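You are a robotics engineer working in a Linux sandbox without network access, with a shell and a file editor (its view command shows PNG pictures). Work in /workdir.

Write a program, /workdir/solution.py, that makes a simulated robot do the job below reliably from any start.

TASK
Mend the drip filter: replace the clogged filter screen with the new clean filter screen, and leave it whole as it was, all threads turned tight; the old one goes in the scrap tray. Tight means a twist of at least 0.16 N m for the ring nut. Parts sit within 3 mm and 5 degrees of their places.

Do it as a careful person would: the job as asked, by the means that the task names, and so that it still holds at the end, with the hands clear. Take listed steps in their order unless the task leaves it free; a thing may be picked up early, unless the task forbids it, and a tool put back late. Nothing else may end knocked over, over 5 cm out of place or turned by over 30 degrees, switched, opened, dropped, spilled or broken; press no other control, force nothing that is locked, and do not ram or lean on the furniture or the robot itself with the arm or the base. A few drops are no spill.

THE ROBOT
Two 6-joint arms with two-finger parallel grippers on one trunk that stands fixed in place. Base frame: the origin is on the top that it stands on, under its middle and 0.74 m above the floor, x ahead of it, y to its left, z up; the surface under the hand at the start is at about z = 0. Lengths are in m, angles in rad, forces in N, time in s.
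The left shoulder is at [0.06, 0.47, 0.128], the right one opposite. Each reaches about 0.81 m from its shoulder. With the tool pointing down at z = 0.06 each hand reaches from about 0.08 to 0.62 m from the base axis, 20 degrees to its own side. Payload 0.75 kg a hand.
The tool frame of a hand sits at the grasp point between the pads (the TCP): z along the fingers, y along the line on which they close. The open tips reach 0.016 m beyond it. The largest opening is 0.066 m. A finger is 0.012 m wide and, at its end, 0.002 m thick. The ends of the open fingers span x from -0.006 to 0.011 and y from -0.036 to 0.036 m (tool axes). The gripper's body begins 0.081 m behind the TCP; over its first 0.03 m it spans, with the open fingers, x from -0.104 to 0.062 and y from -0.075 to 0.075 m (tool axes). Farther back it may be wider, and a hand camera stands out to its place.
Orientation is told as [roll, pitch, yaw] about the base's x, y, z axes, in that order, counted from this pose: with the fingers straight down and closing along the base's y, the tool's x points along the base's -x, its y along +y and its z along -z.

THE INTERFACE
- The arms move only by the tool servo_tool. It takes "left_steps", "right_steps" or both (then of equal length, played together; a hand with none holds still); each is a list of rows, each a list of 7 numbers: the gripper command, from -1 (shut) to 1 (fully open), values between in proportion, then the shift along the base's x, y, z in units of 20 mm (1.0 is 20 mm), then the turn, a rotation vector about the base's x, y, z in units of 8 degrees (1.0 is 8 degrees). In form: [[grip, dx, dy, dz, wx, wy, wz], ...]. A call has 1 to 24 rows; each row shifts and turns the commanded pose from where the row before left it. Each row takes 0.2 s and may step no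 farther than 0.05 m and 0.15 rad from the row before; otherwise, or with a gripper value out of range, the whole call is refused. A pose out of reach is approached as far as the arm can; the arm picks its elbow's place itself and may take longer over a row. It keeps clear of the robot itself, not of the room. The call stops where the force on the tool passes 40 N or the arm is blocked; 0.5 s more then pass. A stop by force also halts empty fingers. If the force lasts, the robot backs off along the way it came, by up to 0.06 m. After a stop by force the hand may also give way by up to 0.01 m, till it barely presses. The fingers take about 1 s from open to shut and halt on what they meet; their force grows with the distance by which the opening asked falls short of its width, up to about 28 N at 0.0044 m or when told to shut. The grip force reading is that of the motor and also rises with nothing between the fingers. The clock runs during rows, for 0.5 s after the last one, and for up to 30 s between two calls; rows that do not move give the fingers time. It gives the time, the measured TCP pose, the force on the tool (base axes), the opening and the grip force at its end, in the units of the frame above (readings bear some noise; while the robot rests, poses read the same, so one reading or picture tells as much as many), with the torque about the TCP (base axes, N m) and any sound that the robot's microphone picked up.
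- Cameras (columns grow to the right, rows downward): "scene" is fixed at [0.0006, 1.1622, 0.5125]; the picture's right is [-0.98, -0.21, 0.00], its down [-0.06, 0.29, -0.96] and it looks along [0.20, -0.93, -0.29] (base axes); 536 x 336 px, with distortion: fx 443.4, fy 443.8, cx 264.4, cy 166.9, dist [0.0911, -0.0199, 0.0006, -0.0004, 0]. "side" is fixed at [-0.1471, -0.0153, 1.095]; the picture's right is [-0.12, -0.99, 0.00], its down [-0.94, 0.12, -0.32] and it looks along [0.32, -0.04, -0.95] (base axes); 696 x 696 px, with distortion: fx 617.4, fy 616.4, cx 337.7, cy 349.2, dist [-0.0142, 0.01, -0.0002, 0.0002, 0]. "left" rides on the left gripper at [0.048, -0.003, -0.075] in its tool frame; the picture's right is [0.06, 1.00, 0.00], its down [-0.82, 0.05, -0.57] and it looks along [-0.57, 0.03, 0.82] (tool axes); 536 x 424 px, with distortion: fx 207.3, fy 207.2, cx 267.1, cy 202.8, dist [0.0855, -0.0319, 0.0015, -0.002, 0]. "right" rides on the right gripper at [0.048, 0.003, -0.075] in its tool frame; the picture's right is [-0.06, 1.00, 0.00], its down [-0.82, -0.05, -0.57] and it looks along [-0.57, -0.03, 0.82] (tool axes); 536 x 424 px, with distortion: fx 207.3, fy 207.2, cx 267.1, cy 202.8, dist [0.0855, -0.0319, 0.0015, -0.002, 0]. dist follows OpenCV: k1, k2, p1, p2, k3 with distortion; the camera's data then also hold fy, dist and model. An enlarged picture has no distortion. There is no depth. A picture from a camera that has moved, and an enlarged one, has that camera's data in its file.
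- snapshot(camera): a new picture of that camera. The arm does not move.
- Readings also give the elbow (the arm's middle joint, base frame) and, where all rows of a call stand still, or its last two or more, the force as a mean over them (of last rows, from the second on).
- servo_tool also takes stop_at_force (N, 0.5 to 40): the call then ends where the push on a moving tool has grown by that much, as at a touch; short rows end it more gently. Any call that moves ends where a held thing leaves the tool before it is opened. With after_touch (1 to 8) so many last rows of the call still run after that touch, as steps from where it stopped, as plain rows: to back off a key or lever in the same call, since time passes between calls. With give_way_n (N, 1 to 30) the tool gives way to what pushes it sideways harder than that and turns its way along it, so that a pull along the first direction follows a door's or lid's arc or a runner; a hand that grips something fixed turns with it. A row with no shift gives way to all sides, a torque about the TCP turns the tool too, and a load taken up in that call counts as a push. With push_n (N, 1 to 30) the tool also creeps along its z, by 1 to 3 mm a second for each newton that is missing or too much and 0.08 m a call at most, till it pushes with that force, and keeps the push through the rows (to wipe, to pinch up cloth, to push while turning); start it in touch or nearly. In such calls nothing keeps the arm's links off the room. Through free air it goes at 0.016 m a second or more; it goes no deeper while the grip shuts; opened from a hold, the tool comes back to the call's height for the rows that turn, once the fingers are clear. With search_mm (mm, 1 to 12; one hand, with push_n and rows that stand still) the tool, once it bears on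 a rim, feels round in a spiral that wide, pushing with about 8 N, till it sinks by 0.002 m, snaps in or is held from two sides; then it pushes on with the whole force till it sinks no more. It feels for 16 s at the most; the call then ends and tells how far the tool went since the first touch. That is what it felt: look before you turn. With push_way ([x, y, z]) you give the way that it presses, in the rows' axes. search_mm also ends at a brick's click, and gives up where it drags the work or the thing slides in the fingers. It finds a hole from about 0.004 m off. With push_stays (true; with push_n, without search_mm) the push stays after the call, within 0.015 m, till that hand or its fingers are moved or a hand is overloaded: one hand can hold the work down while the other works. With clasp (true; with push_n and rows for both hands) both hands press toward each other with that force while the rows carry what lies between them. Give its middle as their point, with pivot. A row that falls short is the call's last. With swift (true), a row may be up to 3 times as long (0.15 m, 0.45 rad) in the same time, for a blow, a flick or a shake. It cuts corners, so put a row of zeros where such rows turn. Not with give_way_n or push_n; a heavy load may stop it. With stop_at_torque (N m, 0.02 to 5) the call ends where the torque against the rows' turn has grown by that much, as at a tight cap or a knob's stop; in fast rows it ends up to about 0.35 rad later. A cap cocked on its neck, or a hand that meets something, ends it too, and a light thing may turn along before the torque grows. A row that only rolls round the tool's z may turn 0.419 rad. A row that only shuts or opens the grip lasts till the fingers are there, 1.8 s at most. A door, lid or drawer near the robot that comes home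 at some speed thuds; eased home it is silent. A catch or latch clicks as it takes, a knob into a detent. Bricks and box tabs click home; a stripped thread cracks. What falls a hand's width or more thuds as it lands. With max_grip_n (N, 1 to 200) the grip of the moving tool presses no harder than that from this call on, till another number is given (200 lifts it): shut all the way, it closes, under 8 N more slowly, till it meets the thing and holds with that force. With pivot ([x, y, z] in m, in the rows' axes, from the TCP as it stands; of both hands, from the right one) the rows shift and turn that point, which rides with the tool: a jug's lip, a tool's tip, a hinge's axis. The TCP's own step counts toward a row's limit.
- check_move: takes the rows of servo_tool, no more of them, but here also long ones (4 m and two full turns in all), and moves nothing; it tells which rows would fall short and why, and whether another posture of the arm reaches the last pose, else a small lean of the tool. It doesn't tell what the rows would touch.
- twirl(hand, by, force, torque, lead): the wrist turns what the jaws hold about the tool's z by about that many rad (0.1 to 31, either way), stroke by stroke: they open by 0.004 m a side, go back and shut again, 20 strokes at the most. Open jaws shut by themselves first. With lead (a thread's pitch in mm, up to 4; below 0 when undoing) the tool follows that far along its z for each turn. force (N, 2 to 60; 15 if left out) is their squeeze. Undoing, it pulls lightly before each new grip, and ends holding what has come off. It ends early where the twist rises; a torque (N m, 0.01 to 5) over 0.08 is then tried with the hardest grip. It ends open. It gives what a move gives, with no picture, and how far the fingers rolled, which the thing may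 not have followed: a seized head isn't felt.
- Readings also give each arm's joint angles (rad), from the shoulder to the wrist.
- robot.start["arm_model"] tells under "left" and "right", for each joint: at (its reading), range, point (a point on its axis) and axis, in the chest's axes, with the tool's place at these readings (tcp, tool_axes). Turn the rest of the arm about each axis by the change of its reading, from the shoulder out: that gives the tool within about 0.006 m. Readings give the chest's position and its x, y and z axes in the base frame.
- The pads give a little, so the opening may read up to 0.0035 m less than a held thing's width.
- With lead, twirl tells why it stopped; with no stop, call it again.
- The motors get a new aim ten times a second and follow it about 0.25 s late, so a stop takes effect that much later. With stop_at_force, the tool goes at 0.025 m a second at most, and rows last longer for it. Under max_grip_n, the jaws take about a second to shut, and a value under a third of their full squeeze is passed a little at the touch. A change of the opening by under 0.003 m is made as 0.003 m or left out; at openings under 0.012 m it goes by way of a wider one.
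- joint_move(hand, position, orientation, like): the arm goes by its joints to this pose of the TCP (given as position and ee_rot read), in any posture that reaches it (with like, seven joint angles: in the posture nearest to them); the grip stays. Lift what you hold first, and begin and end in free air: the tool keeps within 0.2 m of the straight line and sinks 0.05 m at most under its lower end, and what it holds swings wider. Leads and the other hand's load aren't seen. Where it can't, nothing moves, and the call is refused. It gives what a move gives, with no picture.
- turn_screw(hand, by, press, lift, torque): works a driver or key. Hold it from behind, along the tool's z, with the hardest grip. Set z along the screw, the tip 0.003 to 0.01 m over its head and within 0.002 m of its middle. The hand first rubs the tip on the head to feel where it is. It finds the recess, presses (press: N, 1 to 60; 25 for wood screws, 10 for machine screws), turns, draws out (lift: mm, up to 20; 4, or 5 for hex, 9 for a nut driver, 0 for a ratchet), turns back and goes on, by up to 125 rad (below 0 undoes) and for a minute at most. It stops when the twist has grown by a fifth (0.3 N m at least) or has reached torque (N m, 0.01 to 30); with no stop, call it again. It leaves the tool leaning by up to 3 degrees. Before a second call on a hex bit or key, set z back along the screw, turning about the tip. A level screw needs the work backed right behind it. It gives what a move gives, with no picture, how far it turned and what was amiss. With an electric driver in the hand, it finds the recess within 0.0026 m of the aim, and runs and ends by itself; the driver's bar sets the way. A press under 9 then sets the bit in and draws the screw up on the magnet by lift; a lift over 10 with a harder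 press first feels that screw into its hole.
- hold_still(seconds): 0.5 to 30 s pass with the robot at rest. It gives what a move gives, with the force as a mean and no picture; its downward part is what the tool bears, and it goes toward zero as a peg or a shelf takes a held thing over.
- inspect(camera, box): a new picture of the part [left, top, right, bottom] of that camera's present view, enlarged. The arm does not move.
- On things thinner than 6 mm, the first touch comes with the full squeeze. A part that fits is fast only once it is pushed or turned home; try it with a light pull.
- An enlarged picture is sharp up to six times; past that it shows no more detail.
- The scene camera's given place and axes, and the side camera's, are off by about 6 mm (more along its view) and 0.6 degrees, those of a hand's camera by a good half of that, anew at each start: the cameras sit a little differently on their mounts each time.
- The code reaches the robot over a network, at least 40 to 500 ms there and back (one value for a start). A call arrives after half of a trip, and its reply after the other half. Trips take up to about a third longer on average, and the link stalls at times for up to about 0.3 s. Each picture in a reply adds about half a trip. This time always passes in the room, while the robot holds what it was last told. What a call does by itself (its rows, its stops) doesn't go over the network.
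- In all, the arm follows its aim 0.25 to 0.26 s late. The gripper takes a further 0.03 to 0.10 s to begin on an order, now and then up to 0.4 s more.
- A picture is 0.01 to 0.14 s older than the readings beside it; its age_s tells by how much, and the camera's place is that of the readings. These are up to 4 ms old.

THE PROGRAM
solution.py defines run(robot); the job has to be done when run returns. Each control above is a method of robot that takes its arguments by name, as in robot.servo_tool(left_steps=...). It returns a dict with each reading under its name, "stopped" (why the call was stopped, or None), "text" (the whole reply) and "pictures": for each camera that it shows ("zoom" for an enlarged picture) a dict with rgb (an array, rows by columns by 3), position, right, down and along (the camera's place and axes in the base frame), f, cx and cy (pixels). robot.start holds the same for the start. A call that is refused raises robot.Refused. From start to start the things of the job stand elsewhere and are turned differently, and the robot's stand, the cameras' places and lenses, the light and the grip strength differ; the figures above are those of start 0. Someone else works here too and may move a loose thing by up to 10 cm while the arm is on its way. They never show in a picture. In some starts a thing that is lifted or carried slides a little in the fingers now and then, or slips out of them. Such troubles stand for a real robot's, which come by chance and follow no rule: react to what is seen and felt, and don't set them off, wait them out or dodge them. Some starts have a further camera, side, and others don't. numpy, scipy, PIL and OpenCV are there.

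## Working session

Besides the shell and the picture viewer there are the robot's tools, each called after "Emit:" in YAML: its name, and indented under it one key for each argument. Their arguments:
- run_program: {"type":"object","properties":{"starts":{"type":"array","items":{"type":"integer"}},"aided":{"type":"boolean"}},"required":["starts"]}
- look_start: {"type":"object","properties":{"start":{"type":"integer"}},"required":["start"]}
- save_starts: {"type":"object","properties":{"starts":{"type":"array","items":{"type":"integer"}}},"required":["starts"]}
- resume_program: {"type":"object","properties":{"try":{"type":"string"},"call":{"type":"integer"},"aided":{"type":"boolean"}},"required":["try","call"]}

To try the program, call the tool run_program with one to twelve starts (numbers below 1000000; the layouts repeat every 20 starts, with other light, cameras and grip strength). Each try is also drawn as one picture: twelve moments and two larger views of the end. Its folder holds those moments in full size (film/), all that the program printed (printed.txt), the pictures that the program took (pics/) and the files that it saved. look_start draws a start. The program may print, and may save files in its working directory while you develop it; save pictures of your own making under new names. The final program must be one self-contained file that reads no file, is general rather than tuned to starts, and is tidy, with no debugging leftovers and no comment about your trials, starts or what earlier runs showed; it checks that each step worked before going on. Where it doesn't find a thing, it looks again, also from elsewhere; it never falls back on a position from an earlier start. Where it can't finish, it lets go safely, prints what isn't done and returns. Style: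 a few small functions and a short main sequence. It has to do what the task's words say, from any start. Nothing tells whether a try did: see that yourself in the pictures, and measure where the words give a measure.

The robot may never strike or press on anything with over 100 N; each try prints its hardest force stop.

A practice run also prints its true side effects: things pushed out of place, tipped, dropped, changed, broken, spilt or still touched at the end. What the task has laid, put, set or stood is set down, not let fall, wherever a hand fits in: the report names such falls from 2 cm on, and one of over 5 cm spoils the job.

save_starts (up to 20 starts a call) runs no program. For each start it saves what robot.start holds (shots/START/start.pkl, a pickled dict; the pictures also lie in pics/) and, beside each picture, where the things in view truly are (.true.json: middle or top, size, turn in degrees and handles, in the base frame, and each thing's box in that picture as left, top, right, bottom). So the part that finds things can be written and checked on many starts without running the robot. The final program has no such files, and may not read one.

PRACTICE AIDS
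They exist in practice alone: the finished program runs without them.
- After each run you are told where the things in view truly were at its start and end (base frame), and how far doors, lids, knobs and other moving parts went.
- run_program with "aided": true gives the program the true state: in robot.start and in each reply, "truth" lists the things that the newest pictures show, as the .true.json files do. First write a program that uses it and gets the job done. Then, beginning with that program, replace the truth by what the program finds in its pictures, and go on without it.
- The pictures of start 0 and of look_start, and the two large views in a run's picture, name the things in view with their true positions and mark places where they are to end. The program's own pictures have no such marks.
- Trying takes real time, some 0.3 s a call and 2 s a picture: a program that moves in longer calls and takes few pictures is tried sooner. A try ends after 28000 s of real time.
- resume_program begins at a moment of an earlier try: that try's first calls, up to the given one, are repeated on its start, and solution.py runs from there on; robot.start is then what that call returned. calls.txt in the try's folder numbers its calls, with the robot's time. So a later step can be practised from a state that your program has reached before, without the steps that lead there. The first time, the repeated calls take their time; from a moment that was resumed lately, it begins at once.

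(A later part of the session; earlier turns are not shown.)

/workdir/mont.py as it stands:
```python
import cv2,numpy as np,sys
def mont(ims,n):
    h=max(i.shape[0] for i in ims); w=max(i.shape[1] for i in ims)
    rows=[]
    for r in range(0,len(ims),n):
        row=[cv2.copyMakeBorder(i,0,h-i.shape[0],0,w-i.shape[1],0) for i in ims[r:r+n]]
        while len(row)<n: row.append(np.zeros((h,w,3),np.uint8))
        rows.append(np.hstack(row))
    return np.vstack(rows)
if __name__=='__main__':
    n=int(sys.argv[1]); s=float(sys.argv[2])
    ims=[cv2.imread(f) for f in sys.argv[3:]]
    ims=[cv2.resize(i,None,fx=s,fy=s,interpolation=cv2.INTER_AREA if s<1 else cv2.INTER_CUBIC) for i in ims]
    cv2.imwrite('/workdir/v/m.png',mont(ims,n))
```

View /workdir/v/m.png

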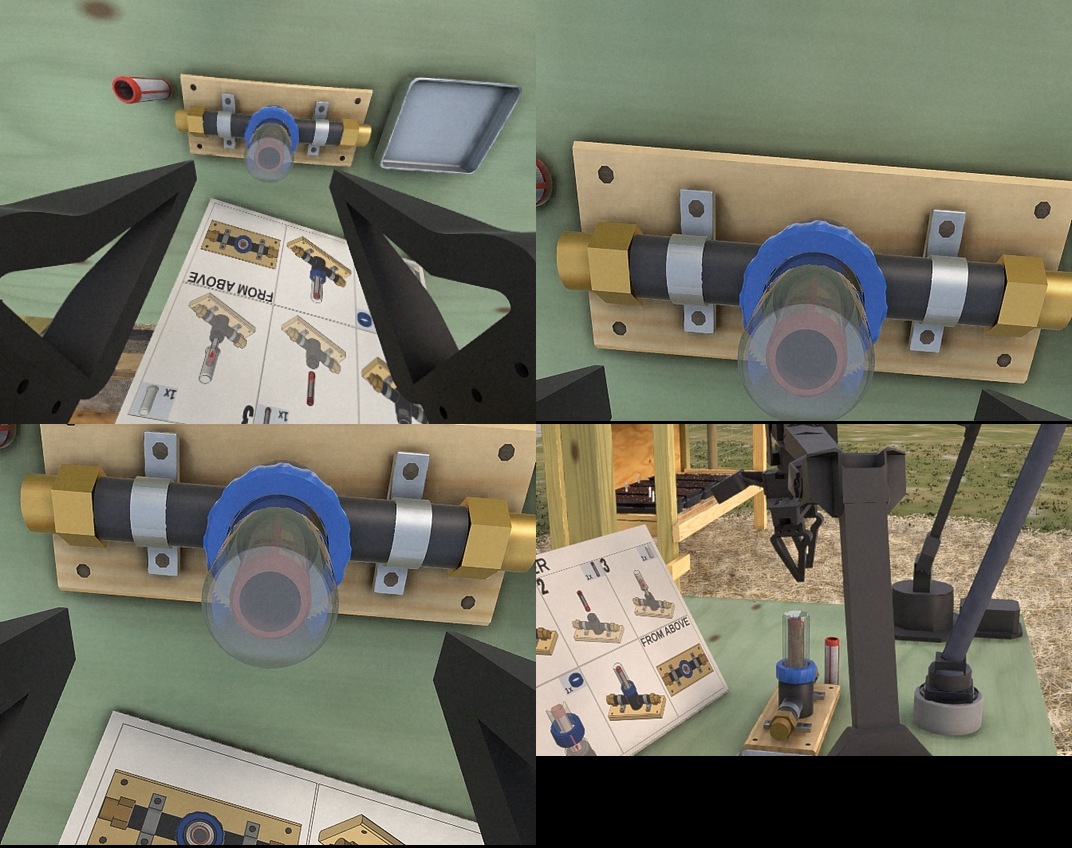

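```bash
cd /workdir; mkdir -p dev; cat > dev/base0.py <<'E'
import numpy as np, pickle, cv2
from scipy.spatial.transform import Rotation as Rot
DOWN=np.diag([-1.,1,-1])
def rv(v): return Rot.from_rotvec(v).as_matrix()
def vr(R): return Rot.from_matrix(R).as_rotvec()
def pose(R,p):
    T=np.eye(4); T[:3,:3]=R; T[:3,3]=p; return T
def down(yaw=0,tilt=0): return rv([0,0,yaw])@rv([0,-tilt,0])@DOWN
class Arm:
    def __init__(s,robot,side):
        s.robot=robot; s.side=side; s.r=robot.start; s.grip=s.r[side+'_width']/0.033-1; s.grip=min(1,s.grip+0.01)
    def get(s,k): return s.r[f'{s.side}_{k}']
    @property
    def T(s): return pose(Rot.from_euler('xyz',s.get('ee_rot')).as_matrix()@DOWN,s.get('position'))
    def rows(s,rows,**kw):
        s.r=s.robot.servo_tool(**{s.side+'_steps':[[float(x) for x in r] for r in rows]},**kw); return s.r
    def shift(s,d,w=(0,0,0),step=0.025,turn=0.12,**kw):
        d=np.array(d,float); w=np.array(w,float)
        n=max(1,int(np.ceil(max(np.linalg.norm(d)/step,np.linalg.norm(w)/turn))))
        row=[s.grip,*(d/n/0.02),*(w/n/np.radians(8))]
        while n>0:
            s.rows([row]*min(n,24),**kw); n-=24
            if s.r['stopped']: break
        return s.r
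    def go(s,T,**kw):
        C=s.T; return s.shift(T[:3,3]-C[:3,3],vr(T[:3,:3]@C[:3,:3].T),**kw)
    def set_grip(s,g,**kw):
        s.grip=g; return s.rows([[g,0,0,0,0,0,0]],**kw)
    def show(s,tag):
        print(tag,s.r['t'],s.get('position'),s.get('ee_rot'),'F',s.get('force'),'M',s.get('torque'),'w',s.get('width'),s.get('gripper_force'),s.r['stopped'])
def truth(r,name):
    for t in r.get('truth',[]):
        if t['name']==name and 'centre' in t: return t
E
cat dev/base0.py > solution.py; cat >> solution.py <<'E'
def run(robot):
    c=np.array(truth(robot.start,'ring nut')['centre']); c[2]=0
    data=[]
    arms={k:Arm(robot,k) for k in ('left','right')}
    for k,a in arms.items():
        sg=1 if k=='left' else -1
        a.go(pose(down(),[0.28,sg*0.4,0.32]))
    for k,a in arms.items():
        sg=1 if k=='left' else -1
        sh=np.array([0.06,sg*0.47,0]); az=np.arctan2(*(c-sh)[1::-1]); u=(c-sh)/np.linalg.norm(c-sh)
        P=[pose(down(y),c+[0,0,0.215]) for y in (0,az,az*1.8,az*0.5,-az*0.5,0)]
        P+=[pose(down(az,0.5),c-0.06*u+[0,0,0.23]),pose(down(az,0.9),c-0.1*u+[0,0,0.2]),pose(down(az,0.3),c-0.06*u+[0,0,0.3])]
        for i,T in enumerate(P):
            a.go(T); a.show(f'{k} {i}')
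            pics=[robot.snapshot(camera=k)['pictures'][k]]
            for box in ([130,20,400,233],):
                pics.append(robot.inspect(camera=k,box=box)['pictures']['zoom'])
            data.append(dict(side=k,T=a.T,q=a.get('joint angles'),pics=pics,c=c))
        a.go(pose(down(),[0.28,sg*0.4,0.32]))
    pickle.dump(data,open('data.pkl','wb'))
E
```

```text
(no output)
```

Emit:
run_program:
  starts: [10,5,9]
  aided: true

```text
start 10: the program ran to its end; ended at 86 s after 58 calls; force stops 0; side effects: none; picture: runs/004_start10/film.png
truly, at the start (base frame, m): clean filter screen middle [0.043, -0.081, 0.043], turned 74.0 degrees; filter bowl middle [0.17, 0.05, 0.128], turned -90.0 degrees; ring nut middle [0.17, 0.05, 0.084], turned -90.0 degrees; clogged filter screen middle [0.17, 0.05, 0.121], turned -90.0 degrees; scrap tray top [0.16, 0.27, 0.004], turned -90.0 degrees; scrap tray middle [0.16, 0.27, 0.014], turned -90.0 degrees
truly, at the end (base frame, m): clean filter screen middle [0.043, -0.081, 0.043], turned 74.0 degrees; filter bowl middle [0.17, 0.05, 0.128], turned -90.0 degrees; ring nut middle [0.17, 0.05, 0.084], turned -90.0 degrees; clogged filter screen middle [0.17, 0.05, 0.121], turned -90.0 degrees; scrap tray top [0.16, 0.27, 0.004], turned -90.0 degrees; scrap tray middle [0.16, 0.27, 0.014], turned -90.0 degrees
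left 0 7.4 [0.1646, 0.0578, 0.2128] [0.007, -0.005, -0.002] F [-3.0, 11.3, -5.0] M [-0.06, 0.12, -0.03] w 0.0661 0.2 None
left 1 11.7 [0.171, 0.0467, 0.2148] [-0.014, 0.009, -1.311] F [-3.8, 14.4, -5.6] M [-0.35, -0.01, -0.01] w 0.0661 0.0 None
left 2 15.6 [0.1718, 0.0481, 0.2093] [-0.028, -0.005, -2.367] F [3.0, -11.6, 2.8] M [0.09, 0.05, 0.02] w 0.0661 0.1 None
left 3 20.6 [0.1702, 0.0521, 0.2151] [0.042, 0.016, -0.667] F [-1.5, 8.4, -7.1] M [-0.38, 0.04, -0.02] w 0.0661 0.1 None
left 4 25.1 [0.1702, 0.0486, 0.2169] [0.005, -0.035, 0.66] F [0.0, 1.8, -2.6] M [-0.17, -0.08, -0.05] w 0.0661 0.1 None
left 5 28.4 [0.1693, 0.048, 0.2117] [0.009, 0.012, 0.005] F [4.0, -15.3, 4.8] M [0.21, -0.06, 0.0] w 0.0661 0.1 None
left 6 32.9 [0.1547, 0.1085, 0.2355] [-0.03, -0.48, -1.313] F [1.9, -9.6, 4.4] M [0.29, -0.01, 0.03] w 0.0661 0.1 None
left 7 35.8 [0.145, 0.1482, 0.2019] [0.009, -0.906, -1.33] F [1.4, -7.4, 2.3] M [0.18, -0.06, -0.02] w 0.0661 0.0 None
left 8 39.1 [0.1541, 0.1104, 0.3002] [-0.002, -0.303, -1.309] F [-2.7, 8.8, -7.9] M [-0.26, -0.14, 0.08] w 0.0661 0.0 None
right 0 48.7 [0.1699, 0.0486, 0.2095] [-0.023, -0.009, 0.005] F [-3.6, -14.1, -5.5] M [0.09, 0.11, 0.06] w 0.0661 0.1 None
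right 1 53.3 [0.1688, 0.0505, 0.2097] [0.026, 0.019, 1.354] F [-1.8, -6.7, -4.1] M [0.18, -0.14, -0.04] w 0.0661 0.0 None
right 2 56.7 [0.1688, 0.0488, 0.2197] [0.023, -0.01, 2.009] F [-0.7, -4.0, 1.8] M [0.16, 0.03, -0.01] w 0.0661 0.1 None
right 3 61.3 [0.1724, 0.0484, 0.2153] [-0.023, 0.002, 0.688] F [-0.8, -4.7, 1.1] M [0.14, 0.01, 0.04] w 0.0661 0.1 None
right 4 65.8 [0.1693, 0.0493, 0.2151] [-0.005, -0.026, -0.679] F [-0.1, -2.5, 2.8] M [-0.24, 0.09, 0.01] w 0.0661 0.0 None
right 5 69.3 [0.1687, 0.0531, 0.2045] [-0.018, 0.016, -0.003] F [2.0, 11.6, 1.8] M [-0.21, -0.03, -0.05] w 0.0661 0.1 None
right 6 74.0 [0.1564, -0.0082, 0.2343] [0.035, -0.47, 1.36] F [3.0, 13.6, 4.8] M [-0.26, -0.06, 0.02] w 0.0661 0.0 None
right 7 76.9 [0.149, -0.0491, 0.204] [0.005, -0.909, 1.363] F [3.5, 10.4, -0.6] M [-0.06, 0.06, 0.01] w 0.0661 0.0 None
right 8 80.2 [0.1574, -0.0112, 0.3005] [-0.007, -0.309, 1.363] F [-2.7, -11.7, -7.2] M [0.0, -0.06, -0.04] w 0.0661 0.0 None

start 5: the program ran to its end; ended at 67 s after 58 calls; force stops 0; side effects: none; picture: runs/004_start5/film.png
truly, at the start (base frame, m): clean filter screen middle [0.081, -0.059, 0.043], turned -158.0 degrees; filter bowl middle [0.17, 0.05, 0.128], turned -90.0 degrees; ring nut middle [0.17, 0.05, 0.084], turned -90.0 degrees; clogged filter screen middle [0.17, 0.05, 0.121], turned -90.0 degrees; scrap tray top [0.16, 0.27, 0.004], turned -90.0 degrees; scrap tray middle [0.16, 0.27, 0.014], turned -90.0 degrees
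truly, at the end (base frame, m): clean filter screen middle [0.081, -0.059, 0.043], turned -158.0 degrees; filter bowl middle [0.17, 0.05, 0.128], turned -90.0 degrees; ring nut middle [0.17, 0.05, 0.084], turned -90.0 degrees; clogged filter screen middle [0.17, 0.05, 0.121], turned -90.0 degrees; scrap tray top [0.16, 0.27, 0.004], turned -90.0 degrees; scrap tray middle [0.16, 0.27, 0.014], turned -90.0 degrees
left 0 6.5 [0.1685, 0.0558, 0.2113] [0.011, -0.008, -0.007] F [-2.9, 11.3, -3.9] M [0.18, 0.13, -0.04] w 0.066 0.0 None
left 1 9.7 [0.1682, 0.0479, 0.215] [-0.012, 0.007, -1.311] F [-5.2, 12.2, -6.0] M [-0.3, -0.19, 0.02] w 0.066 0.0 None
left 2 12.6 [0.1705, 0.0492, 0.2148] [-0.024, -0.009, -2.361] F [-3.6, 10.1, -3.9] M [-0.11, -0.04, 0.04] w 0.066 0.0 None
left 3 16.6 [0.1717, 0.0504, 0.2145] [0.025, 0.007, -0.668] F [-0.6, 8.5, -4.7] M [-0.35, -0.06, -0.03] w 0.066 0.1 None
left 4 20.1 [0.1702, 0.0492, 0.2141] [0.009, -0.022, 0.662] F [0.6, 0.2, 0.2] M [-0.08, -0.01, -0.01] w 0.066 0.0 None
left 5 22.3 [0.1695, 0.0485, 0.2105] [0.012, 0.012, 0.007] F [2.1, -9.2, 1.9] M [-0.08, -0.09, 0.01] w 0.066 0.1 None
left 6 25.8 [0.1555, 0.1086, 0.2329] [-0.028, -0.483, -1.318] F [2.4, -10.0, 3.9] M [0.36, -0.03, -0.02] w 0.066 0.1 None
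left 7 27.7 [0.1461, 0.1487, 0.2029] [0.009, -0.903, -1.323] F [3.3, -7.9, 2.5] M [0.31, 0.15, 0.01] w 0.066 0.0 None
left 8 29.9 [0.154, 0.1092, 0.2981] [-0.007, -0.309, -1.307] F [-1.6, 7.3, -5.9] M [-0.17, 0.01, -0.02] w 0.066 0.1 None
right 0 38.0 [0.1665, 0.0501, 0.2109] [-0.016, -0.012, 0.002] F [-3.0, -13.0, -4.4] M [0.1, 0.1, 0.08] w 0.066 0.0 None
right 1 41.4 [0.1703, 0.0506, 0.2147] [0.015, 0.003, 1.351] F [-3.9, -13.0, -3.4] M [0.3, -0.17, -0.05] w 0.066 0.1 None
right 2 44.4 [0.171, 0.0493, 0.2125] [0.024, -0.005, 2.452] F [-2.4, -5.5, -1.4] M [0.35, 0.04, 0.05] w 0.066 0.0 None
right 3 48.4 [0.1691, 0.0485, 0.2166] [-0.025, 0.002, 0.808] F [0.5, -1.2, 0.8] M [0.36, 0.03, 0.07] w 0.066 0.0 None
right 4 52.1 [0.1695, 0.0496, 0.2121] [-0.012, -0.021, -0.677] F [0.5, -5.2, -1.4] M [0.27, 0.03, 0.07] w 0.066 0.1 None
right 5 54.4 [0.1704, 0.0515, 0.2061] [-0.017, 0.017, -0.005] F [-1.3, 0.0, -4.8] M [0.31, -0.16, -0.05] w 0.066 0.0 None
right 6 58.0 [0.1579, -0.009, 0.2345] [0.035, -0.471, 1.365] F [2.9, 12.0, 3.0] M [-0.28, -0.04, 0.01] w 0.066 0.1 None
right 7 59.8 [0.1508, -0.0491, 0.2045] [0.0, -0.908, 1.365] F [1.4, 10.3, 0.2] M [-0.12, -0.04, 0.03] w 0.066 0.1 None
right 8 62.2 [0.1563, -0.0098, 0.3015] [0.0, -0.311, 1.359] F [-0.9, -10.9, -6.3] M [0.09, 0.03, 0.01] w 0.066 0.0 None

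start 9: the program ran to its end; ended at 65 s after 58 calls; force stops 0; side effects: none; picture: runs/004_start9/film.png
truly, at the start (base frame, m): clean filter screen middle [0.098, -0.05, 0.043], turned -24.0 degrees; filter bowl middle [0.17, 0.0, 0.128], turned -90.0 degrees; ring nut middle [0.17, 0.0, 0.084], turned -90.0 degrees; clogged filter screen middle [0.17, 0.0, 0.121], turned -90.0 degrees; scrap tray top [0.16, 0.22, 0.004], turned -90.0 degrees; drip filter leaflet middle [0.472, 0.056, 0.133], turned -109.0 degrees; scrap tray middle [0.16, 0.22, 0.014], turned -90.0 degrees
truly, at the end (base frame, m): clean filter screen middle [0.098, -0.05, 0.043], turned -24.0 degrees; filter bowl middle [0.17, 0.0, 0.128], turned -90.0 degrees; ring nut middle [0.17, 0.0, 0.084], turned -90.0 degrees; clogged filter screen middle [0.17, 0.0, 0.121], turned -90.0 degrees; scrap tray top [0.16, 0.22, 0.004], turned -90.0 degrees; scrap tray middle [0.16, 0.22, 0.014], turned -90.0 degrees
left 0 9.9 [0.1694, 0.0036, 0.2114] [0.001, -0.007, -0.003] F [-3.0, 13.8, -6.2] M [-0.24, 0.08, -0.04] w 0.0659 0.0 None
left 1 13.0 [0.1687, 0.0001, 0.2161] [-0.012, 0.014, -1.337] F [-4.2, 15.8, -6.5] M [-0.23, -0.09, 0.02] w 0.0659 0.0 None
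left 2 15.6 [0.1696, -0.0015, 0.2146] [-0.017, -0.008, -2.412] F [-3.7, 15.0, -6.2] M [-0.28, 0.04, -0.02] w 0.0659 0.1 None
left 3 19.4 [0.1726, 0.0008, 0.2118] [0.026, 0.005, -0.674] F [2.6, -9.7, 4.3] M [0.2, 0.16, 0.0] w 0.0659 0.0 None
left 4 22.6 [0.1703, -0.0002, 0.2183] [0.006, -0.024, 0.672] F [-2.4, 14.0, -6.2] M [-0.2, 0.05, -0.03] w 0.0659 0.2 None
left 5 24.6 [0.1675, -0.0031, 0.2113] [0.009, 0.01, -0.002] F [1.1, -4.1, 0.0] M [-0.22, -0.08, 0.02] w 0.0659 0.1 None
left 6 27.7 [0.157, 0.0577, 0.2298] [-0.019, -0.469, -1.347] F [1.4, -11.9, 3.0] M [0.22, -0.03, -0.02] w 0.0659 0.1 None
left 7 29.3 [0.1494, 0.0989, 0.2027] [-0.005, -0.902, -1.333] F [0.4, -9.3, 1.0] M [0.12, -0.03, -0.04] w 0.0659 0.1 None
left 8 31.3 [0.1556, 0.0594, 0.3029] [-0.007, -0.32, -1.339] F [-1.7, 7.8, -6.2] M [-0.07, 0.01, 0.03] w 0.0659 0.0 None
right 0 39.2 [0.1649, -0.0038, 0.2127] [-0.01, -0.007, -0.004] F [-3.9, -15.7, -6.4] M [0.26, 0.07, 0.02] w 0.0659 0.1 None
right 1 42.5 [0.1698, 0.002, 0.2156] [0.019, 0.012, 1.339] F [-3.4, -16.3, -6.6] M [0.11, -0.1, -0.05] w 0.0659 0.1 None
right 2 45.1 [0.1705, 0.0027, 0.2096] [0.021, -0.007, 2.412] F [3.5, 15.3, 7.1] M [-0.25, -0.06, -0.02] w 0.0659 0.0 None
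right 3 48.9 [0.1701, -0.0019, 0.2165] [-0.038, 0.011, 0.677] F [-2.5, -12.9, -7.1] M [0.26, -0.02, 0.04] w 0.0659 0.1 None
right 4 52.1 [0.1708, 0.0004, 0.2191] [-0.005, -0.033, -0.668] F [-1.0, -7.9, -1.6] M [-0.28, 0.17, 0.03] w 0.0659 0.0 None
right 5 54.0 [0.1684, 0.0034, 0.206] [-0.012, 0.014, -0.004] F [5.0, 20.9, 5.9] M [-0.26, -0.08, -0.02] w 0.0659 0.0 None
right 6 57.2 [0.1579, -0.0597, 0.2352] [0.028, -0.478, 1.339] F [3.1, 11.2, 3.7] M [-0.21, -0.04, -0.03] w 0.0659 0.1 None
right 7 58.8 [0.1487, -0.0992, 0.2032] [0.004, -0.904, 1.337] F [2.6, 9.7, 1.4] M [-0.12, -0.07, 0.02] w 0.0659 0.0 None
right 8 60.8 [0.1538, -0.0614, 0.3009] [0.003, -0.309, 1.349] F [-1.9, -9.0, -7.4] M [0.04, -0.15, -0.01] w 0.0659 0.1 None
```

```bash
cd /workdir; python3 - <<'E'
import pickle,cv2
from mont import mont
d=pickle.load(open('runs/004_start9/data.pkl','rb'))
ims=[x['pics'][1]['rgb'][...,::-1] for x in d]
ims=[cv2.resize(i,None,fx=.6,fy=.6,interpolation=cv2.INTER_AREA) for i in ims]
cv2.imwrite('v/m.png',mont(ims,6))
print({k:v for k,v in d[0]['pics'][0].items() if k!='rgb'})
print({k:v for k,v in d[0]['pics'][1].items() if k!='rgb'})
import numpy as np
for st in (5,9,10):
  d=pickle.load(open(f'runs/004_start{st}/data.pkl','rb'))
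  for i in (0,3,9,12):
    x=d[i];p=x['pics'][0];T=x['T']
    C=np.eye(4);C[:3]=np.c_[p['right'],p['down'],p['along'],p['position']]
    M=np.linalg.inv(T)@C
    print(st,x['side'],M[:3,3].round(4),M[:3,2].round(3),M[:3,0].round(3),p['f'],p['cx'],p['cy'],p['dist'],p['rgb'].shape)
E
```

```text
{'position': array([0.1203, 0.0007, 0.2845]), 'right': array([-5.790e-02,  9.983e-01, -4.000e-04]), 'down': array([0.813 , 0.0474, 0.5804]), 'along': array([ 0.5794,  0.0333, -0.8144]), 'f': 207.3, 'cx': 267.1, 'cy': 202.8, 'fy': 207.2, 'dist': array([ 0.0855, -0.0319,  0.0015, -0.002 ,  0.    ]), 'model': 'radial', 'age_s': 0.041}
{'position': array([0.1204, 0.0006, 0.285 ]), 'right': array([-0.0586,  0.9982, -0.001 ]), 'down': array([0.8128, 0.0482, 0.5805]), 'along': array([ 0.5796,  0.0332, -0.8143]), 'f': 424.3, 'cx': 270.9, 'cy': 359.4, 'age_s': 0.041}
5 left [ 0.0483 -0.0037 -0.074 ] [-0.575  0.033  0.817] [0.062 0.998 0.003] 207.3 267.1 202.8 [ 0.0855 -0.0319  0.0015 -0.002   0.    ] (424, 536, 3)
5 left [ 0.0483 -0.0034 -0.0735] [-0.574  0.036  0.818] [ 0.062  0.998 -0.   ] 207.3 267.1 202.8 [ 0.0855 -0.0319  0.0015 -0.002   0.    ] (424, 536, 3)
5 right [ 0.0478  0.0035 -0.0741] [-0.574 -0.038  0.818] [-0.06   0.998  0.005] 207.3 267.1 202.8 [ 0.0855 -0.0319  0.0015 -0.002   0.    ] (424, 536, 3)
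5 right [ 0.0476  0.0029 -0.0755] [-0.575 -0.034  0.817] [-0.06   0.998 -0.001] 207.3 267.1 202.8 [ 0.0855 -0.0319  0.0015 -0.002   0.    ] (424, 536, 3)
9 left [ 0.0486 -0.003  -0.0734] [-0.574  0.034  0.818] [0.061 0.998 0.001] 207.3 267.1 202.8 [ 0.0855 -0.0319  0.0015 -0.002   0.    ] (424, 536, 3)
9 left [ 0.0483 -0.0033 -0.0731] [-0.573  0.034  0.819] [0.06  0.998 0.001] 207.3 267.1 202.8 [ 0.0855 -0.0319  0.0015 -0.002   0.    ] (424, 536, 3)
9 right [ 0.0476  0.0036 -0.0754] [-0.573 -0.036  0.819] [-0.058  0.998  0.003] 207.3 267.1 202.8 [ 0.0855 -0.0319  0.0015 -0.002   0.    ] (424, 536, 3)
9 right [ 0.0477  0.0028 -0.0755] [-0.573 -0.035  0.819] [-0.059  0.998  0.001] 207.3 267.1 202.8 [ 0.0855 -0.0319  0.0015 -0.002   0.    ] (424, 536, 3)
10 left [ 0.0475 -0.0033 -0.0737] [-0.574  0.034  0.818] [ 0.06   0.998 -0.   ] 207.3 267.1 202.8 [ 0.0855 -0.0319  0.0015 -0.002   0.    ] (424, 536, 3)
10 left [ 0.0477 -0.0026 -0.0734] [-0.574  0.034  0.818] [0.059 0.998 0.   ] 207.3 267.1 202.8 [ 0.0855 -0.0319  0.0015 -0.002   0.    ] (424, 536, 3)
10 right [ 0.0478  0.0028 -0.0767] [-0.574 -0.032  0.818] [-0.061  0.998 -0.003] 207.3 267.1 202.8 [ 0.0855 -0.0319  0.0015 -0.002   0.    ] (424, 536, 3)
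10 right [ 0.0484  0.0029 -0.0755] [-0.574 -0.035  0.818] [-0.061  0.998 -0.001] 207.3 267.1 202.8 [ 0.0855 -0.0319  0.0015 -0.002   0.    ] (424, 536, 3)
```

View /workdir/v/m.png

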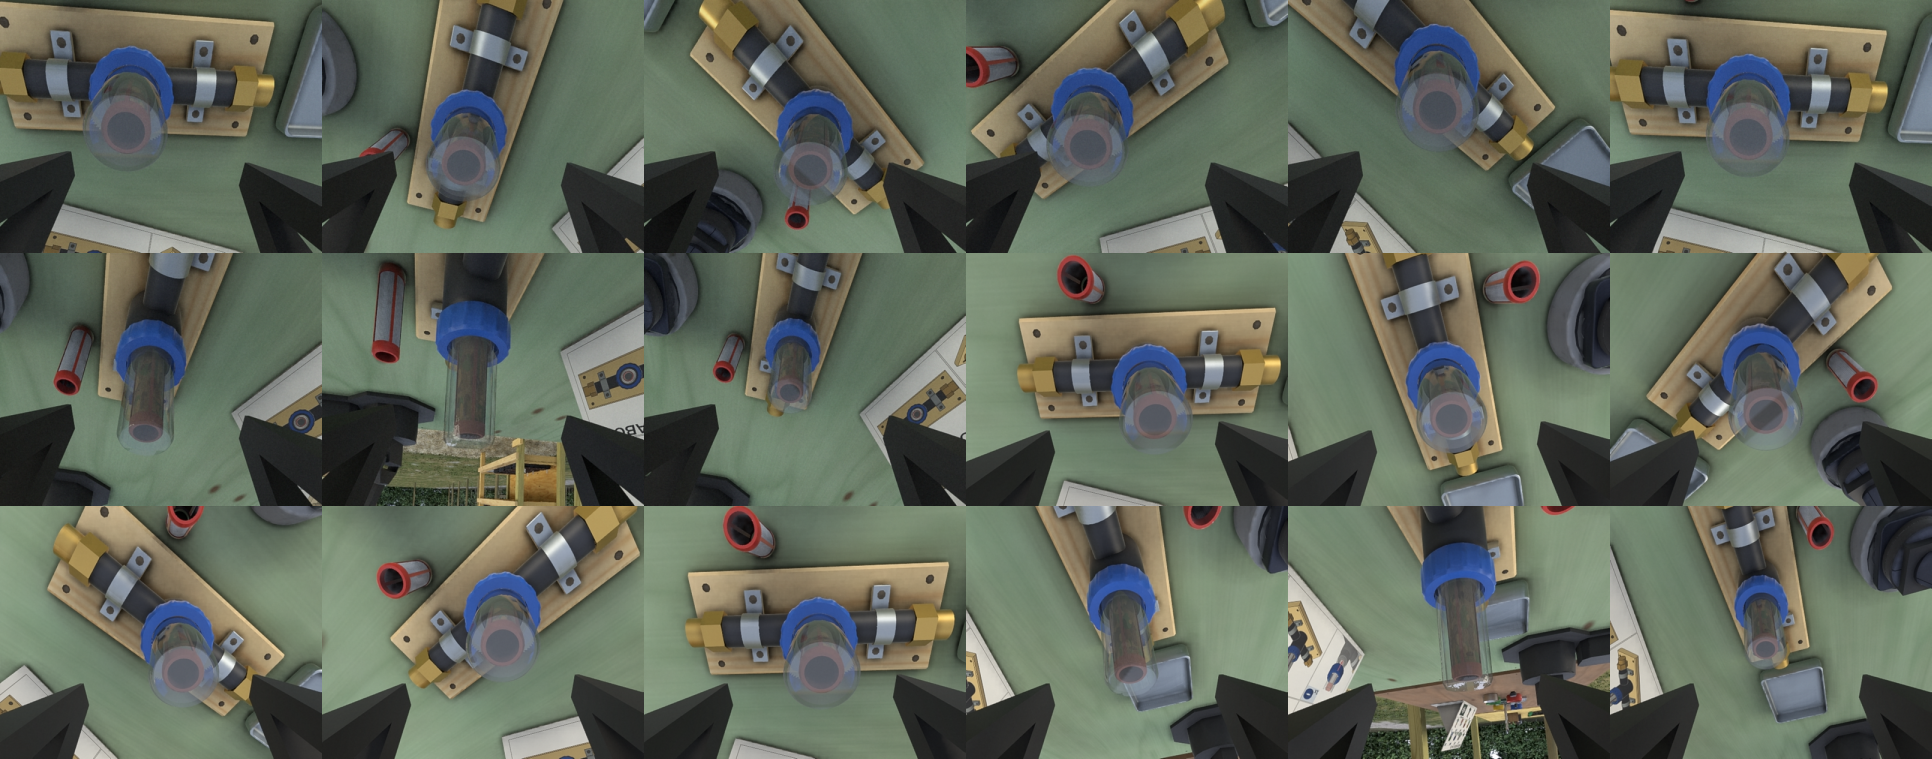

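```bash
cd /workdir; python3 - <<'E'
import json,numpy as np
def ray(j,u):
    d=np.array(j['right'])*(u[0]-j['cx'])/j['f']+np.array(j['down'])*(u[1]-j['cy'])/j['f']+np.array(j['along']); return np.array(j['position']),d
def on(j,u,z):
    o,d=ray(j,u); return o+d*(z-o[2])/d[2]
j=json.load(open('runs/002_start11/pics/005_zoom.json'))
for n,pts,z in [('corner',[(83,413),(158,576),(561,207),(641,364)],0.015),('clamp',[(197,386),(251,501),(472,267),(528,379)],0.018),('board',[(37,403),(139,622),(582,170),(688,380)],0.015)]:
    P=np.array([on(j,u,z) for u in pts]); print(n,P.mean(0).round(4),(P-P.mean(0))[:,:2].round(4).tolist())
print(on(j,(363,262),0.163), on(j,(363,262),0.17),on(j,(363,338),0.094))
E
python3 - <<'E'
import pickle,cv2,numpy as np
import sys; sys.path.insert(0,'/workdir')
from mont import mont
d=pickle.load(open('/workdir/runs/004_start5/data.pkl','rb'))
ims=[d[i]['pics'][1]['rgb'][...,::-1] for i in (0,7,14,16)]
cv2.imwrite('/workdir/v/m.png',mont([cv2.resize(i,None,fx=1.4,fy=1.4,interpolation=cv2.INTER_CUBIC) for i in ims],2))
E
```

```text
corner [0.2696 0.0018 0.015 ] [[0.0371, 0.1056], [-0.0371, 0.1055], [0.037, -0.1055], [-0.037, -0.1056]]
clamp [0.271  0.0012 0.018 ] [[0.0262, 0.0606], [-0.0264, 0.0606], [0.0263, -0.0605], [-0.0261, -0.0606]]
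board [0.2683 0.0019 0.015 ] [[0.0499, 0.1205], [-0.0497, 0.1197], [0.0493, -0.1203], [-0.0495, -0.1199]]
[0.26836749 0.00241636 0.163     ] [0.2659987  0.00351312 0.17      ] [0.2640035  0.00430737 0.094     ]
```

View /workdir/v/m.png

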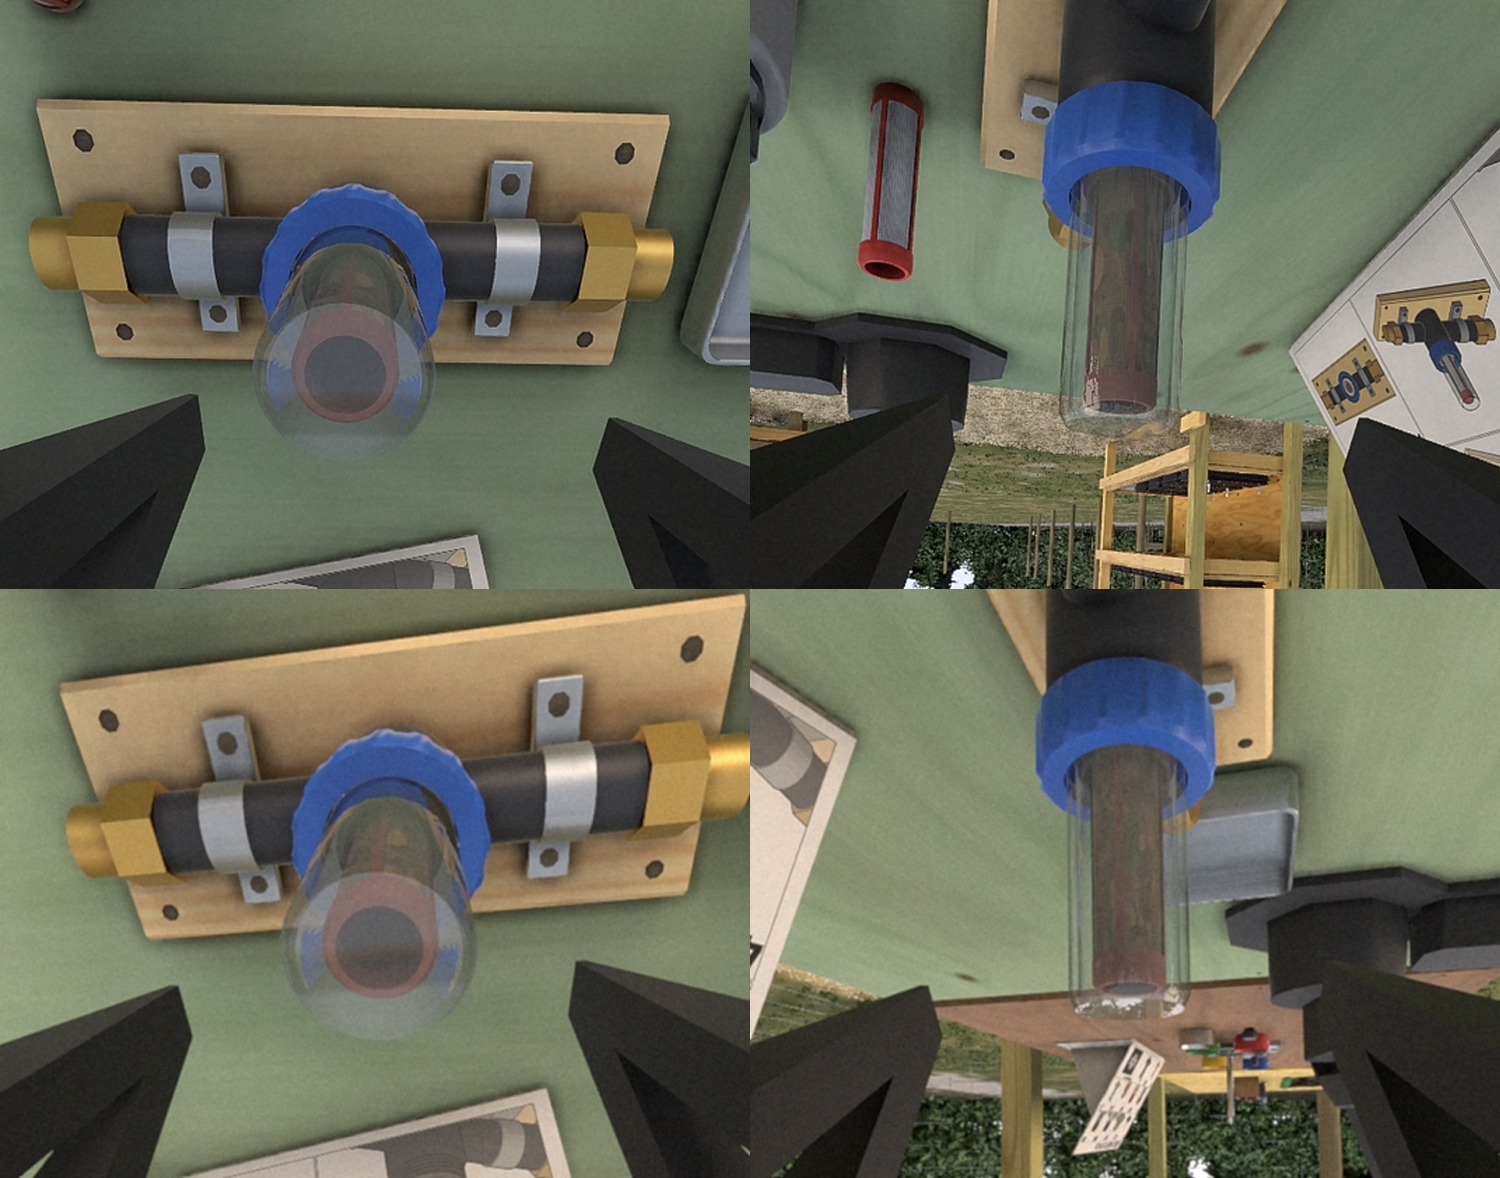

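```bash
cd /workdir; cat > dev/vis0.py <<'E'
import numpy as np, cv2, itertools
from scipy.spatial.transform import Rotation as Rot
from scipy.optimize import least_squares
from scipy import ndimage
def rv(v): return Rot.from_rotvec(v).as_matrix()
def vr(R): return Rot.from_matrix(R).as_rotvec()
def pose(R,p):
    T=np.eye(4); T[:3,:3]=R; T[:3,3]=p; return T
inv=np.linalg.inv
class View:
    def __init__(s,p):
        s.rgb=np.asarray(p['rgb']).astype(np.float32); s.f=np.array([p['f'],p.get('fy',p['f'])]); s.c=np.array([p['cx'],p['cy']])
        s.dist=np.array(p.get('dist',np.zeros(5)),float)
        s.read=pose(Rot.from_matrix(np.c_[p['right'],p['down'],p['along']]).as_matrix(),p['position']); s.T=s.read.copy()
    def px(s,P,T=None):
        T=s.T if T is None else T
        Q=(np.asarray(P)-T[:3,3])@T[:3,:3]; z=np.maximum(Q[...,2],1e-3)
        x,y=Q[...,0]/z,Q[...,1]/z; k1,k2,p1,p2,k3=s.dist; r=np.minimum(x*x+y*y,3.2); g=1+r*(k1+r*(k2+r*k3))
        return np.stack([x*g+2*p1*x*y+p2*(r+2*x*x),y*g+p1*(r+2*y*y)+2*p2*x*y],-1)*s.f+s.c
    def rays(s,u):
        K=np.array([[s.f[0],0,s.c[0]],[0,s.f[1],s.c[1]],[0,0,1]])
        n=cv2.undistortPoints(np.asarray(u,float).reshape(-1,1,2),K,s.dist).reshape(-1,2)
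        return np.c_[n,np.ones(len(n))]@s.T[:3,:3].T
    def on(s,u,z):
        d=s.rays(u); return s.T[:3,3]+d*((z-s.T[2,3])/d[:,2:])
    def sample(s,P,img=None):
        u=s.px(P).astype(np.float32); sh=u.shape[:-1]
        u=u.reshape(sh[0],-1,2)
        o=cv2.remap(s.rgb if img is None else img,u[...,0],u[...,1],cv2.INTER_LINEAR,borderValue=0)
        return o.reshape(*sh,*o.shape[2:])
def grid(c,half,res):
    a=np.arange(-half,half+res/2,res); X,Y=np.meshgrid(a,a,indexing='ij')
    return np.stack([X,Y,0*X],-1)+c
SCREWS=np.array([[sx*a,sy*b,z] for a,b,z in ((0.037,0.105,0.016),(0.026,0.06,0.02)) for sx in (-1,1) for sy in (-1,1)])
def dots(v,c):
    G=grid([c[0],c[1],0.018],0.17,0.0007); g=np.log(v.sample(G).mean(-1)+8)
    g1=cv2.GaussianBlur(g,(0,0),0.8); core=cv2.dilate(g1,cv2.getStructuringElement(cv2.MORPH_ELLIPSE,(5,5)))
    k=np.zeros((19,19),np.uint8); cv2.circle(k,(9,9),8,1,1)
    s=cv2.erode(g1,k)-core
    s=cv2.GaussianBlur(s,(0,0),1)
    i=np.argwhere((s==cv2.dilate(s,np.ones((9,9))))&(s>0.12))
    i=i[np.argsort(-s[tuple(i.T)])[:25]]
    return G[tuple(i.T)], s[tuple(i.T)]
def refine(v,P):
    for _ in range(3):
        G=grid(P,0.0065,0.0002); g=v.sample(G).mean(-1); d=G-P; r=np.linalg.norm(d,axis=-1)
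        ring=(r>0.005)&(r<0.0063); A=np.stack([np.ones_like(r),d[...,0],d[...,1]],-1)
        bg=A@np.linalg.lstsq(A[ring],g[ring],rcond=None)[0]
        g=g/np.maximum(bg,1); lo=np.median(g[r<0.002])
        if lo>0.8 or g[ring].std()>0.3*(1-lo): return None
        w=np.clip(((1-g)/(1-lo)-0.3)/0.4,0,1)*(r<0.0052)
        P=P+(d*w[...,None]).sum((0,1))/w.sum()
    return P
def pnp(v,P,u,prior=1.):
    def res(x):
        T=v.T@pose(rv(x[:3]),x[3:])
        D=inv(v.read)@T
        return np.r_[(v.px(P,T)-u).ravel()/0.2,prior*vr(D[:3,:3])/0.08,prior*D[:3,3]/0.03]
    x=least_squares(res,np.zeros(6),loss='soft_l1',x_scale=[1,1,1,.2,.2,.2]).x
    v.T=v.T@pose(rv(x[:3]),x[3:]); return np.linalg.norm(v.px(P)-u,axis=1)
def board(v,c):
    S=SCREWS+c; D,s=dots(v,c)
    if len(D)<4: return None
    m=S[:,0]+1j*S[:,1]; d=D[:,0]+1j*D[:,1]; best=(0,None)
    for a,b in itertools.combinations(range(8),2):
        for i,j in itertools.permutations(range(len(d)),2):
            k=(d[i]-d[j])/(m[a]-m[b])
            if abs(k-1)>0.2 or abs(d[i]-m[a])>0.05: continue
            e=np.abs(((m-m[a])*k+d[i])[:,None]-d); sc=np.clip(1-(e.min(1)/0.008)**2,0,1).sum()
            if sc>best[0]: best=(sc,e)
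    if best[0]<3: return None
    e=best[1]; ok=e.min(1)<0.008
    pnp(v,S[ok],v.px(D[e.argmin(1)[ok]]))
    for _ in range(2):
        R=[refine(v,P) for P in S]; ok=np.array([r is not None and np.linalg.norm(r-P)<0.003 for r,P in zip(R,S)])
        if ok.sum()<4: return None
        u=v.px(np.array([r for r,o in zip(R,ok) if o])); err=pnp(v,S[ok],u,0.2)
    return ok,u,err
E
cat > dev/t1.py <<'E'
import pickle,sys; sys.path.insert(0,'dev')
from vis0 import *
np.set_printoptions(suppress=True,precision=2,linewidth=200)
obs=[]
for st in (5,9,10):
  for i,x in enumerate(pickle.load(open(f'runs/004_start{st}/data.pkl','rb'))):
    s=''
    for p in x['pics']:
        v=View(p); r=board(v,x['c'])
        if r is None: s+=' none'; continue
        s+=f" | {r[0].sum()} rms {np.sqrt((r[2]**2).mean()):.2f} dp {(v.T[:3,3]-v.read[:3,3])*1000} dr {np.degrees(vr(v.T[:3,:3]@v.read[:3,:3].T))}"
        obs.append((st,i,v,r,x))
    if st==5: print(st,x['side'],i,s)
# bundle adjust
ob=[o for o in obs if o[3][0].sum()>=6]
def model(g): return np.array([[sx*a,sy*b,z] for a,b,z in ((g[0],0.105,0.016),(g[1],g[2],g[3])) for sx in (-1,1) for sy in (-1,1)])
def res(x):
    S=model(x[:4]); out=[]
    for k,(st,i,v,r,d) in enumerate(ob):
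        y=x[4+6*k:10+6*k]; out.append((v.px(S[r[0]]+d['c'],v.T@pose(rv(y[:3]),y[3:]))-r[1]).ravel())
    return np.concatenate(out)
s=least_squares(res,np.r_[0.037,0.026,0.06,0.02,np.zeros(6*len(ob))],loss='soft_l1',f_scale=.2,max_nfev=15)
print(len(ob),s.x[:4]*1000,np.sqrt((s.fun**2).mean()))
E
python3 dev/t1.py
```

```text
5 left 0  | 8 rms 0.50 dp [ 1.63  4.87 -0.89] dr [ 0.2   2.26 -1.94] | 8 rms 1.05 dp [ 0.4   3.4  -1.04] dr [ 0.37  2.04 -1.9 ]
5 left 1  | 7 rms 0.38 dp [-0.69  6.67 -1.49] dr [ 0.32  1.91 -1.87] | 7 rms 0.79 dp [-0.3   8.35 -2.22] dr [-0.04  2.14 -1.79]
5 left 2  | 7 rms 0.40 dp [ 8.13  9.55 -4.62] dr [ 0.02  3.33 -1.96] | 7 rms 0.87 dp [ 7.77 10.87 -5.32] dr [-0.22  3.23 -2.03]
5 left 3  | 7 rms 0.46 dp [ 0.77  5.72 -0.6 ] dr [ 0.27  2.27 -1.91] | 7 rms 0.92 dp [-0.77  4.27 -0.5 ] dr [ 0.51  2.05 -1.79]
5 left 4  | 7 rms 0.43 dp [ 1.82  4.03 -1.22] dr [ 0.24  1.98 -1.98] | 7 rms 0.80 dp [ 0.14  1.68 -2.51] dr [ 0.65  1.6  -1.99]
5 left 5  | 8 rms 0.49 dp [ 0.3   3.82 -1.09] dr [ 0.27  2.01 -1.96] | 8 rms 1.03 dp [ 0.66  3.13 -0.84] dr [ 0.31  2.15 -1.92]
5 left 6  none none
5 left 7  none none
5 left 8  | 5 rms 0.34 dp [-1.51 10.5  -5.52] dr [-0.22  1.19 -2.  ] none
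5 right 9  | 8 rms 0.60 dp [ -4.62   5.14 -12.93] dr [-2.45 -3.27 -2.09] | 8 rms 1.19 dp [ -4.8    6.75 -10.2 ] dr [-2.2  -3.29 -2.2 ]
5 right 10  | 6 rms 0.36 dp [-4.68 -0.62 -7.31] dr [-1.01 -2.64 -2.21] | 7 rms 0.55 dp [-5.18 -4.61 -9.29] dr [-0.22 -2.83 -2.2 ]
5 right 11  | 6 rms 0.42 dp [ 2.16 -2.29 -6.25] dr [-1.27 -1.27 -2.1 ] | 7 rms 0.79 dp [ 0.34 -2.16 -5.46] dr [-1.25 -1.76 -2.11]
5 right 12  | 7 rms 0.39 dp [-10.34   2.24  -9.11] dr [-1.44 -3.96 -2.28] | 7 rms 0.81 dp [-8.98  0.82 -9.56] dr [-1.22 -3.71 -2.3 ]
5 right 13  | 7 rms 0.40 dp [ -7.74   4.42 -11.75] dr [-2.07 -4.22 -2.18] | 6 rms 0.93 dp [ -4.22   7.15 -11.34] dr [-2.55 -3.42 -2.37]
5 right 14  | 8 rms 0.54 dp [ -4.46   5.27 -10.17] dr [-1.95 -3.27 -2.12] | 8 rms 1.20 dp [-4.22  6.15 -9.9 ] dr [-2.17 -3.15 -2.15]
5 right 15  none none
5 right 16  none none
5 right 17  | 6 rms 0.37 dp [ 1.25  1.27 -5.04] dr [-1.3  -1.87 -1.67] none
67 [36.98 26.01 60.07 22.91] 0.20048984210705084
```

```bash
cd /workdir; sed -i 's/((0.037,0.105,0.016),(0.026,0.06,0.02))/((0.037,0.105,0.018),(0.026,0.06,0.025))/; s/c\[1\],0.018\],0.17/c[1],0.021],0.17/' dev/vis0.py; cat >> dev/vis0.py <<'E'
def red(c): return c[...,0]-c[...,1]
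def blue(c): return c[...,2]-c[...,0]
def edges(v,P,N,feat,reach):
    """strongest fall of feat from P towards P+N, within reach (m)"""
    u=v.px(P); n=v.px(P+N*1e-3)-u; t=np.linspace(-reach,reach,41)*1000
    U=(u[:,None]+n[:,None]*t[None,:,None]).astype(np.float32)
    g=feat(cv2.remap(v.rgb,U[...,0],U[...,1],cv2.INTER_LINEAR,borderMode=cv2.BORDER_REPLICATE))
    d=-ndimage.gaussian_filter1d(g,1.5,axis=1,order=1); i=d[:,1:-1].argmax(1)+1; k=np.arange(len(P))
    a,b,c=d[k,i-1],d[k,i],d[k,i+1]; off=np.clip(0.5*(a-c)/np.minimum(a-2*b+c,-1e-6),-1,1)
    return u+n*(t[i]+off*(t[1]-t[0]))[:,None], b
def ring(c,r,n=48):
    a=np.arange(n)*2*np.pi/n; N=np.c_[np.cos(a),np.sin(a),0*a]; return c+r*N,N
E
cat > dev/t2.py <<'E'
import pickle,sys; sys.path.insert(0,'dev')
from vis0 import *
np.set_printoptions(suppress=True,precision=2,linewidth=200)
for st,cs in ((5,[0.081,-0.059]),(9,[0.098,-0.05])):
  V=[]
  for i,x in enumerate(pickle.load(open(f'runs/004_start{st}/data.pkl','rb'))):
    v=View(x['pics'][1]); r=board(v,x['c'])
    if r is not None and r[0].sum()>=7: V.append(v); c=x['c']; print(round(float(np.sqrt((r[2]**2).mean())),2),end=' ')
  print()
  for name,c0,r0,sg,feat in [('clean inner',[*cs,0.085],0.0085,-1,red),('old inner',c+[0,0,0.163],0.0085,-1,red),('nut inner',c+[0,0,0.094],0.021,-1,lambda c:c[...,2]),('nut outer',c+[0,0,0.094],0.0285,1,blue),('bowl top',c+[0,0,0.168],0.018,1,lambda c:c[...,2])]:
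    x=np.r_[c0,r0]
    for reach in (0.003,0.002,0.001):
        ob=[]
        for v in V:
            P,N=ring(x[:3],x[3]); u,s=edges(v,P,N*sg,feat,reach); ok=(u>3).all(1)&(u<[532,416]).all(1)&(s>0.3*s.max())
            if ok.sum()>10: ob.append((v,u[ok]))
        def res(x): return np.concatenate([np.linalg.norm(v.on(u,x[2])-x[:3],axis=1)-x[3] for v,u in ob])*1000
        s=least_squares(res,x,loss='cauchy',f_scale=.2); x=s.x
    print(st,name,len(ob),(x-np.r_[c0[:2],0,0])*1000,np.median(abs(s.fun)))
E
python3 dev/t2.py
```

```text
0.16 0.15 0.11 0.13 0.15 0.17 0.18 0.15 0.14 0.18 
5 clean inner 1 [128.89 152.68 285.96   0.  ] 2.0123377881970428e-08
5 old inner 10 [  0.1   -0.03 161.45   9.01] 0.1878418435291695
5 nut inner 10 [-0.    0.   94.15 20.44] 0.18645119195475832
5 nut outer 10 [-0.06  0.04 88.29 29.65] 0.3314428564853214
5 bowl top 10 [ -0.01   0.04 168.65  17.55] 0.2594127373914887
0.15 0.13 0.15 0.16 0.14 0.15 0.14 0.16 
9 clean inner 6 [-0.09  0.24 84.28  8.79] 0.0867729326773526
9 old inner 8 [  0.11  -0.1  161.29   9.  ] 0.15685214340810036
9 nut inner 8 [ 0.07 -0.08 93.63 20.49] 0.17292150906028994
9 nut outer 8 [-0.08 -0.   88.14 29.65] 0.3304595542735784
9 bowl top 8 [  0.01  -0.07 164.86  16.79] 0.17346267716782798
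```

```bash
cd /workdir; sed -i 's/((0.037,0.105,0.018),(0.026,0.06,0.025))/((0.037,0.105,0.0185),(0.026,0.06,0.0255))/' dev/vis0.py; cat > dev/t3.py <<'E'
import pickle,sys; sys.path.insert(0,'dev'); sys.path.insert(0,'.')
from vis0 import *
from mont import mont
np.set_printoptions(suppress=True,precision=2,linewidth=200)
def MN(sg):
    al=np.array([-0.574,0.0345*sg,0.818]); ri=np.array([0.0602*sg,0.998,0]); al/=np.linalg.norm(al); ri-=al*(ri@al); ri/=np.linalg.norm(ri)
    return pose(np.c_[ri,np.cross(al,ri),al],[0.048,-0.003*sg,-0.075])
ims=[]
for side,sg in (('left',1),('right',-1)):
  acc=[[],[]]
  for i in range(20):
    s=pickle.load(open(f'shots/{i}/start.pkl','rb')); v=View(s['pictures'][side]); 
    T=pose(Rot.from_euler('xyz',s[side+'_ee_rot']).as_matrix()@np.diag([-1,1,-1.]),s[side+'_position'])
    if i<3: print((inv(T)@v.T)[:3,3]*1000, s[side+'_width'])
    v.T=MN(sg)
    X,Z=np.meshgrid(np.arange(0.03,-0.03,-0.0002),np.arange(-0.05,0.03,0.0002),indexing='ij')
    for k,y in enumerate((-0.033,0.033)):
        acc[k].append(v.sample(np.stack([X,0*X+y,Z],-1)))
  for k in (0,1):
    im=np.clip(np.median(acc[k],0)*1.6,0,255).astype(np.uint8)[...,::-1].copy()
    for x in (-0.006,0,0.006): cv2.line(im,(0,int((0.03-x)/0.0002)),(399,int((0.03-x)/0.0002)),(0,0,255))
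    for z in (0,0.016): cv2.line(im,(int((z+0.05)/0.0002),0),(int((z+0.05)/0.0002),299),(0,0,255))
    ims.append(im)
cv2.imwrite('v/m.png',mont(ims,2))
E
python3 dev/t3.py
```

```text
[ 47.41  -3.09 -73.21] 0.0659
[ 48.33  -2.71 -73.35] 0.0659
[ 47.65  -3.16 -73.41] 0.066
[ 48.41   2.65 -75.63] 0.0659
[ 47.31   3.   -75.62] 0.0659
[ 48.41   2.98 -75.61] 0.066
```

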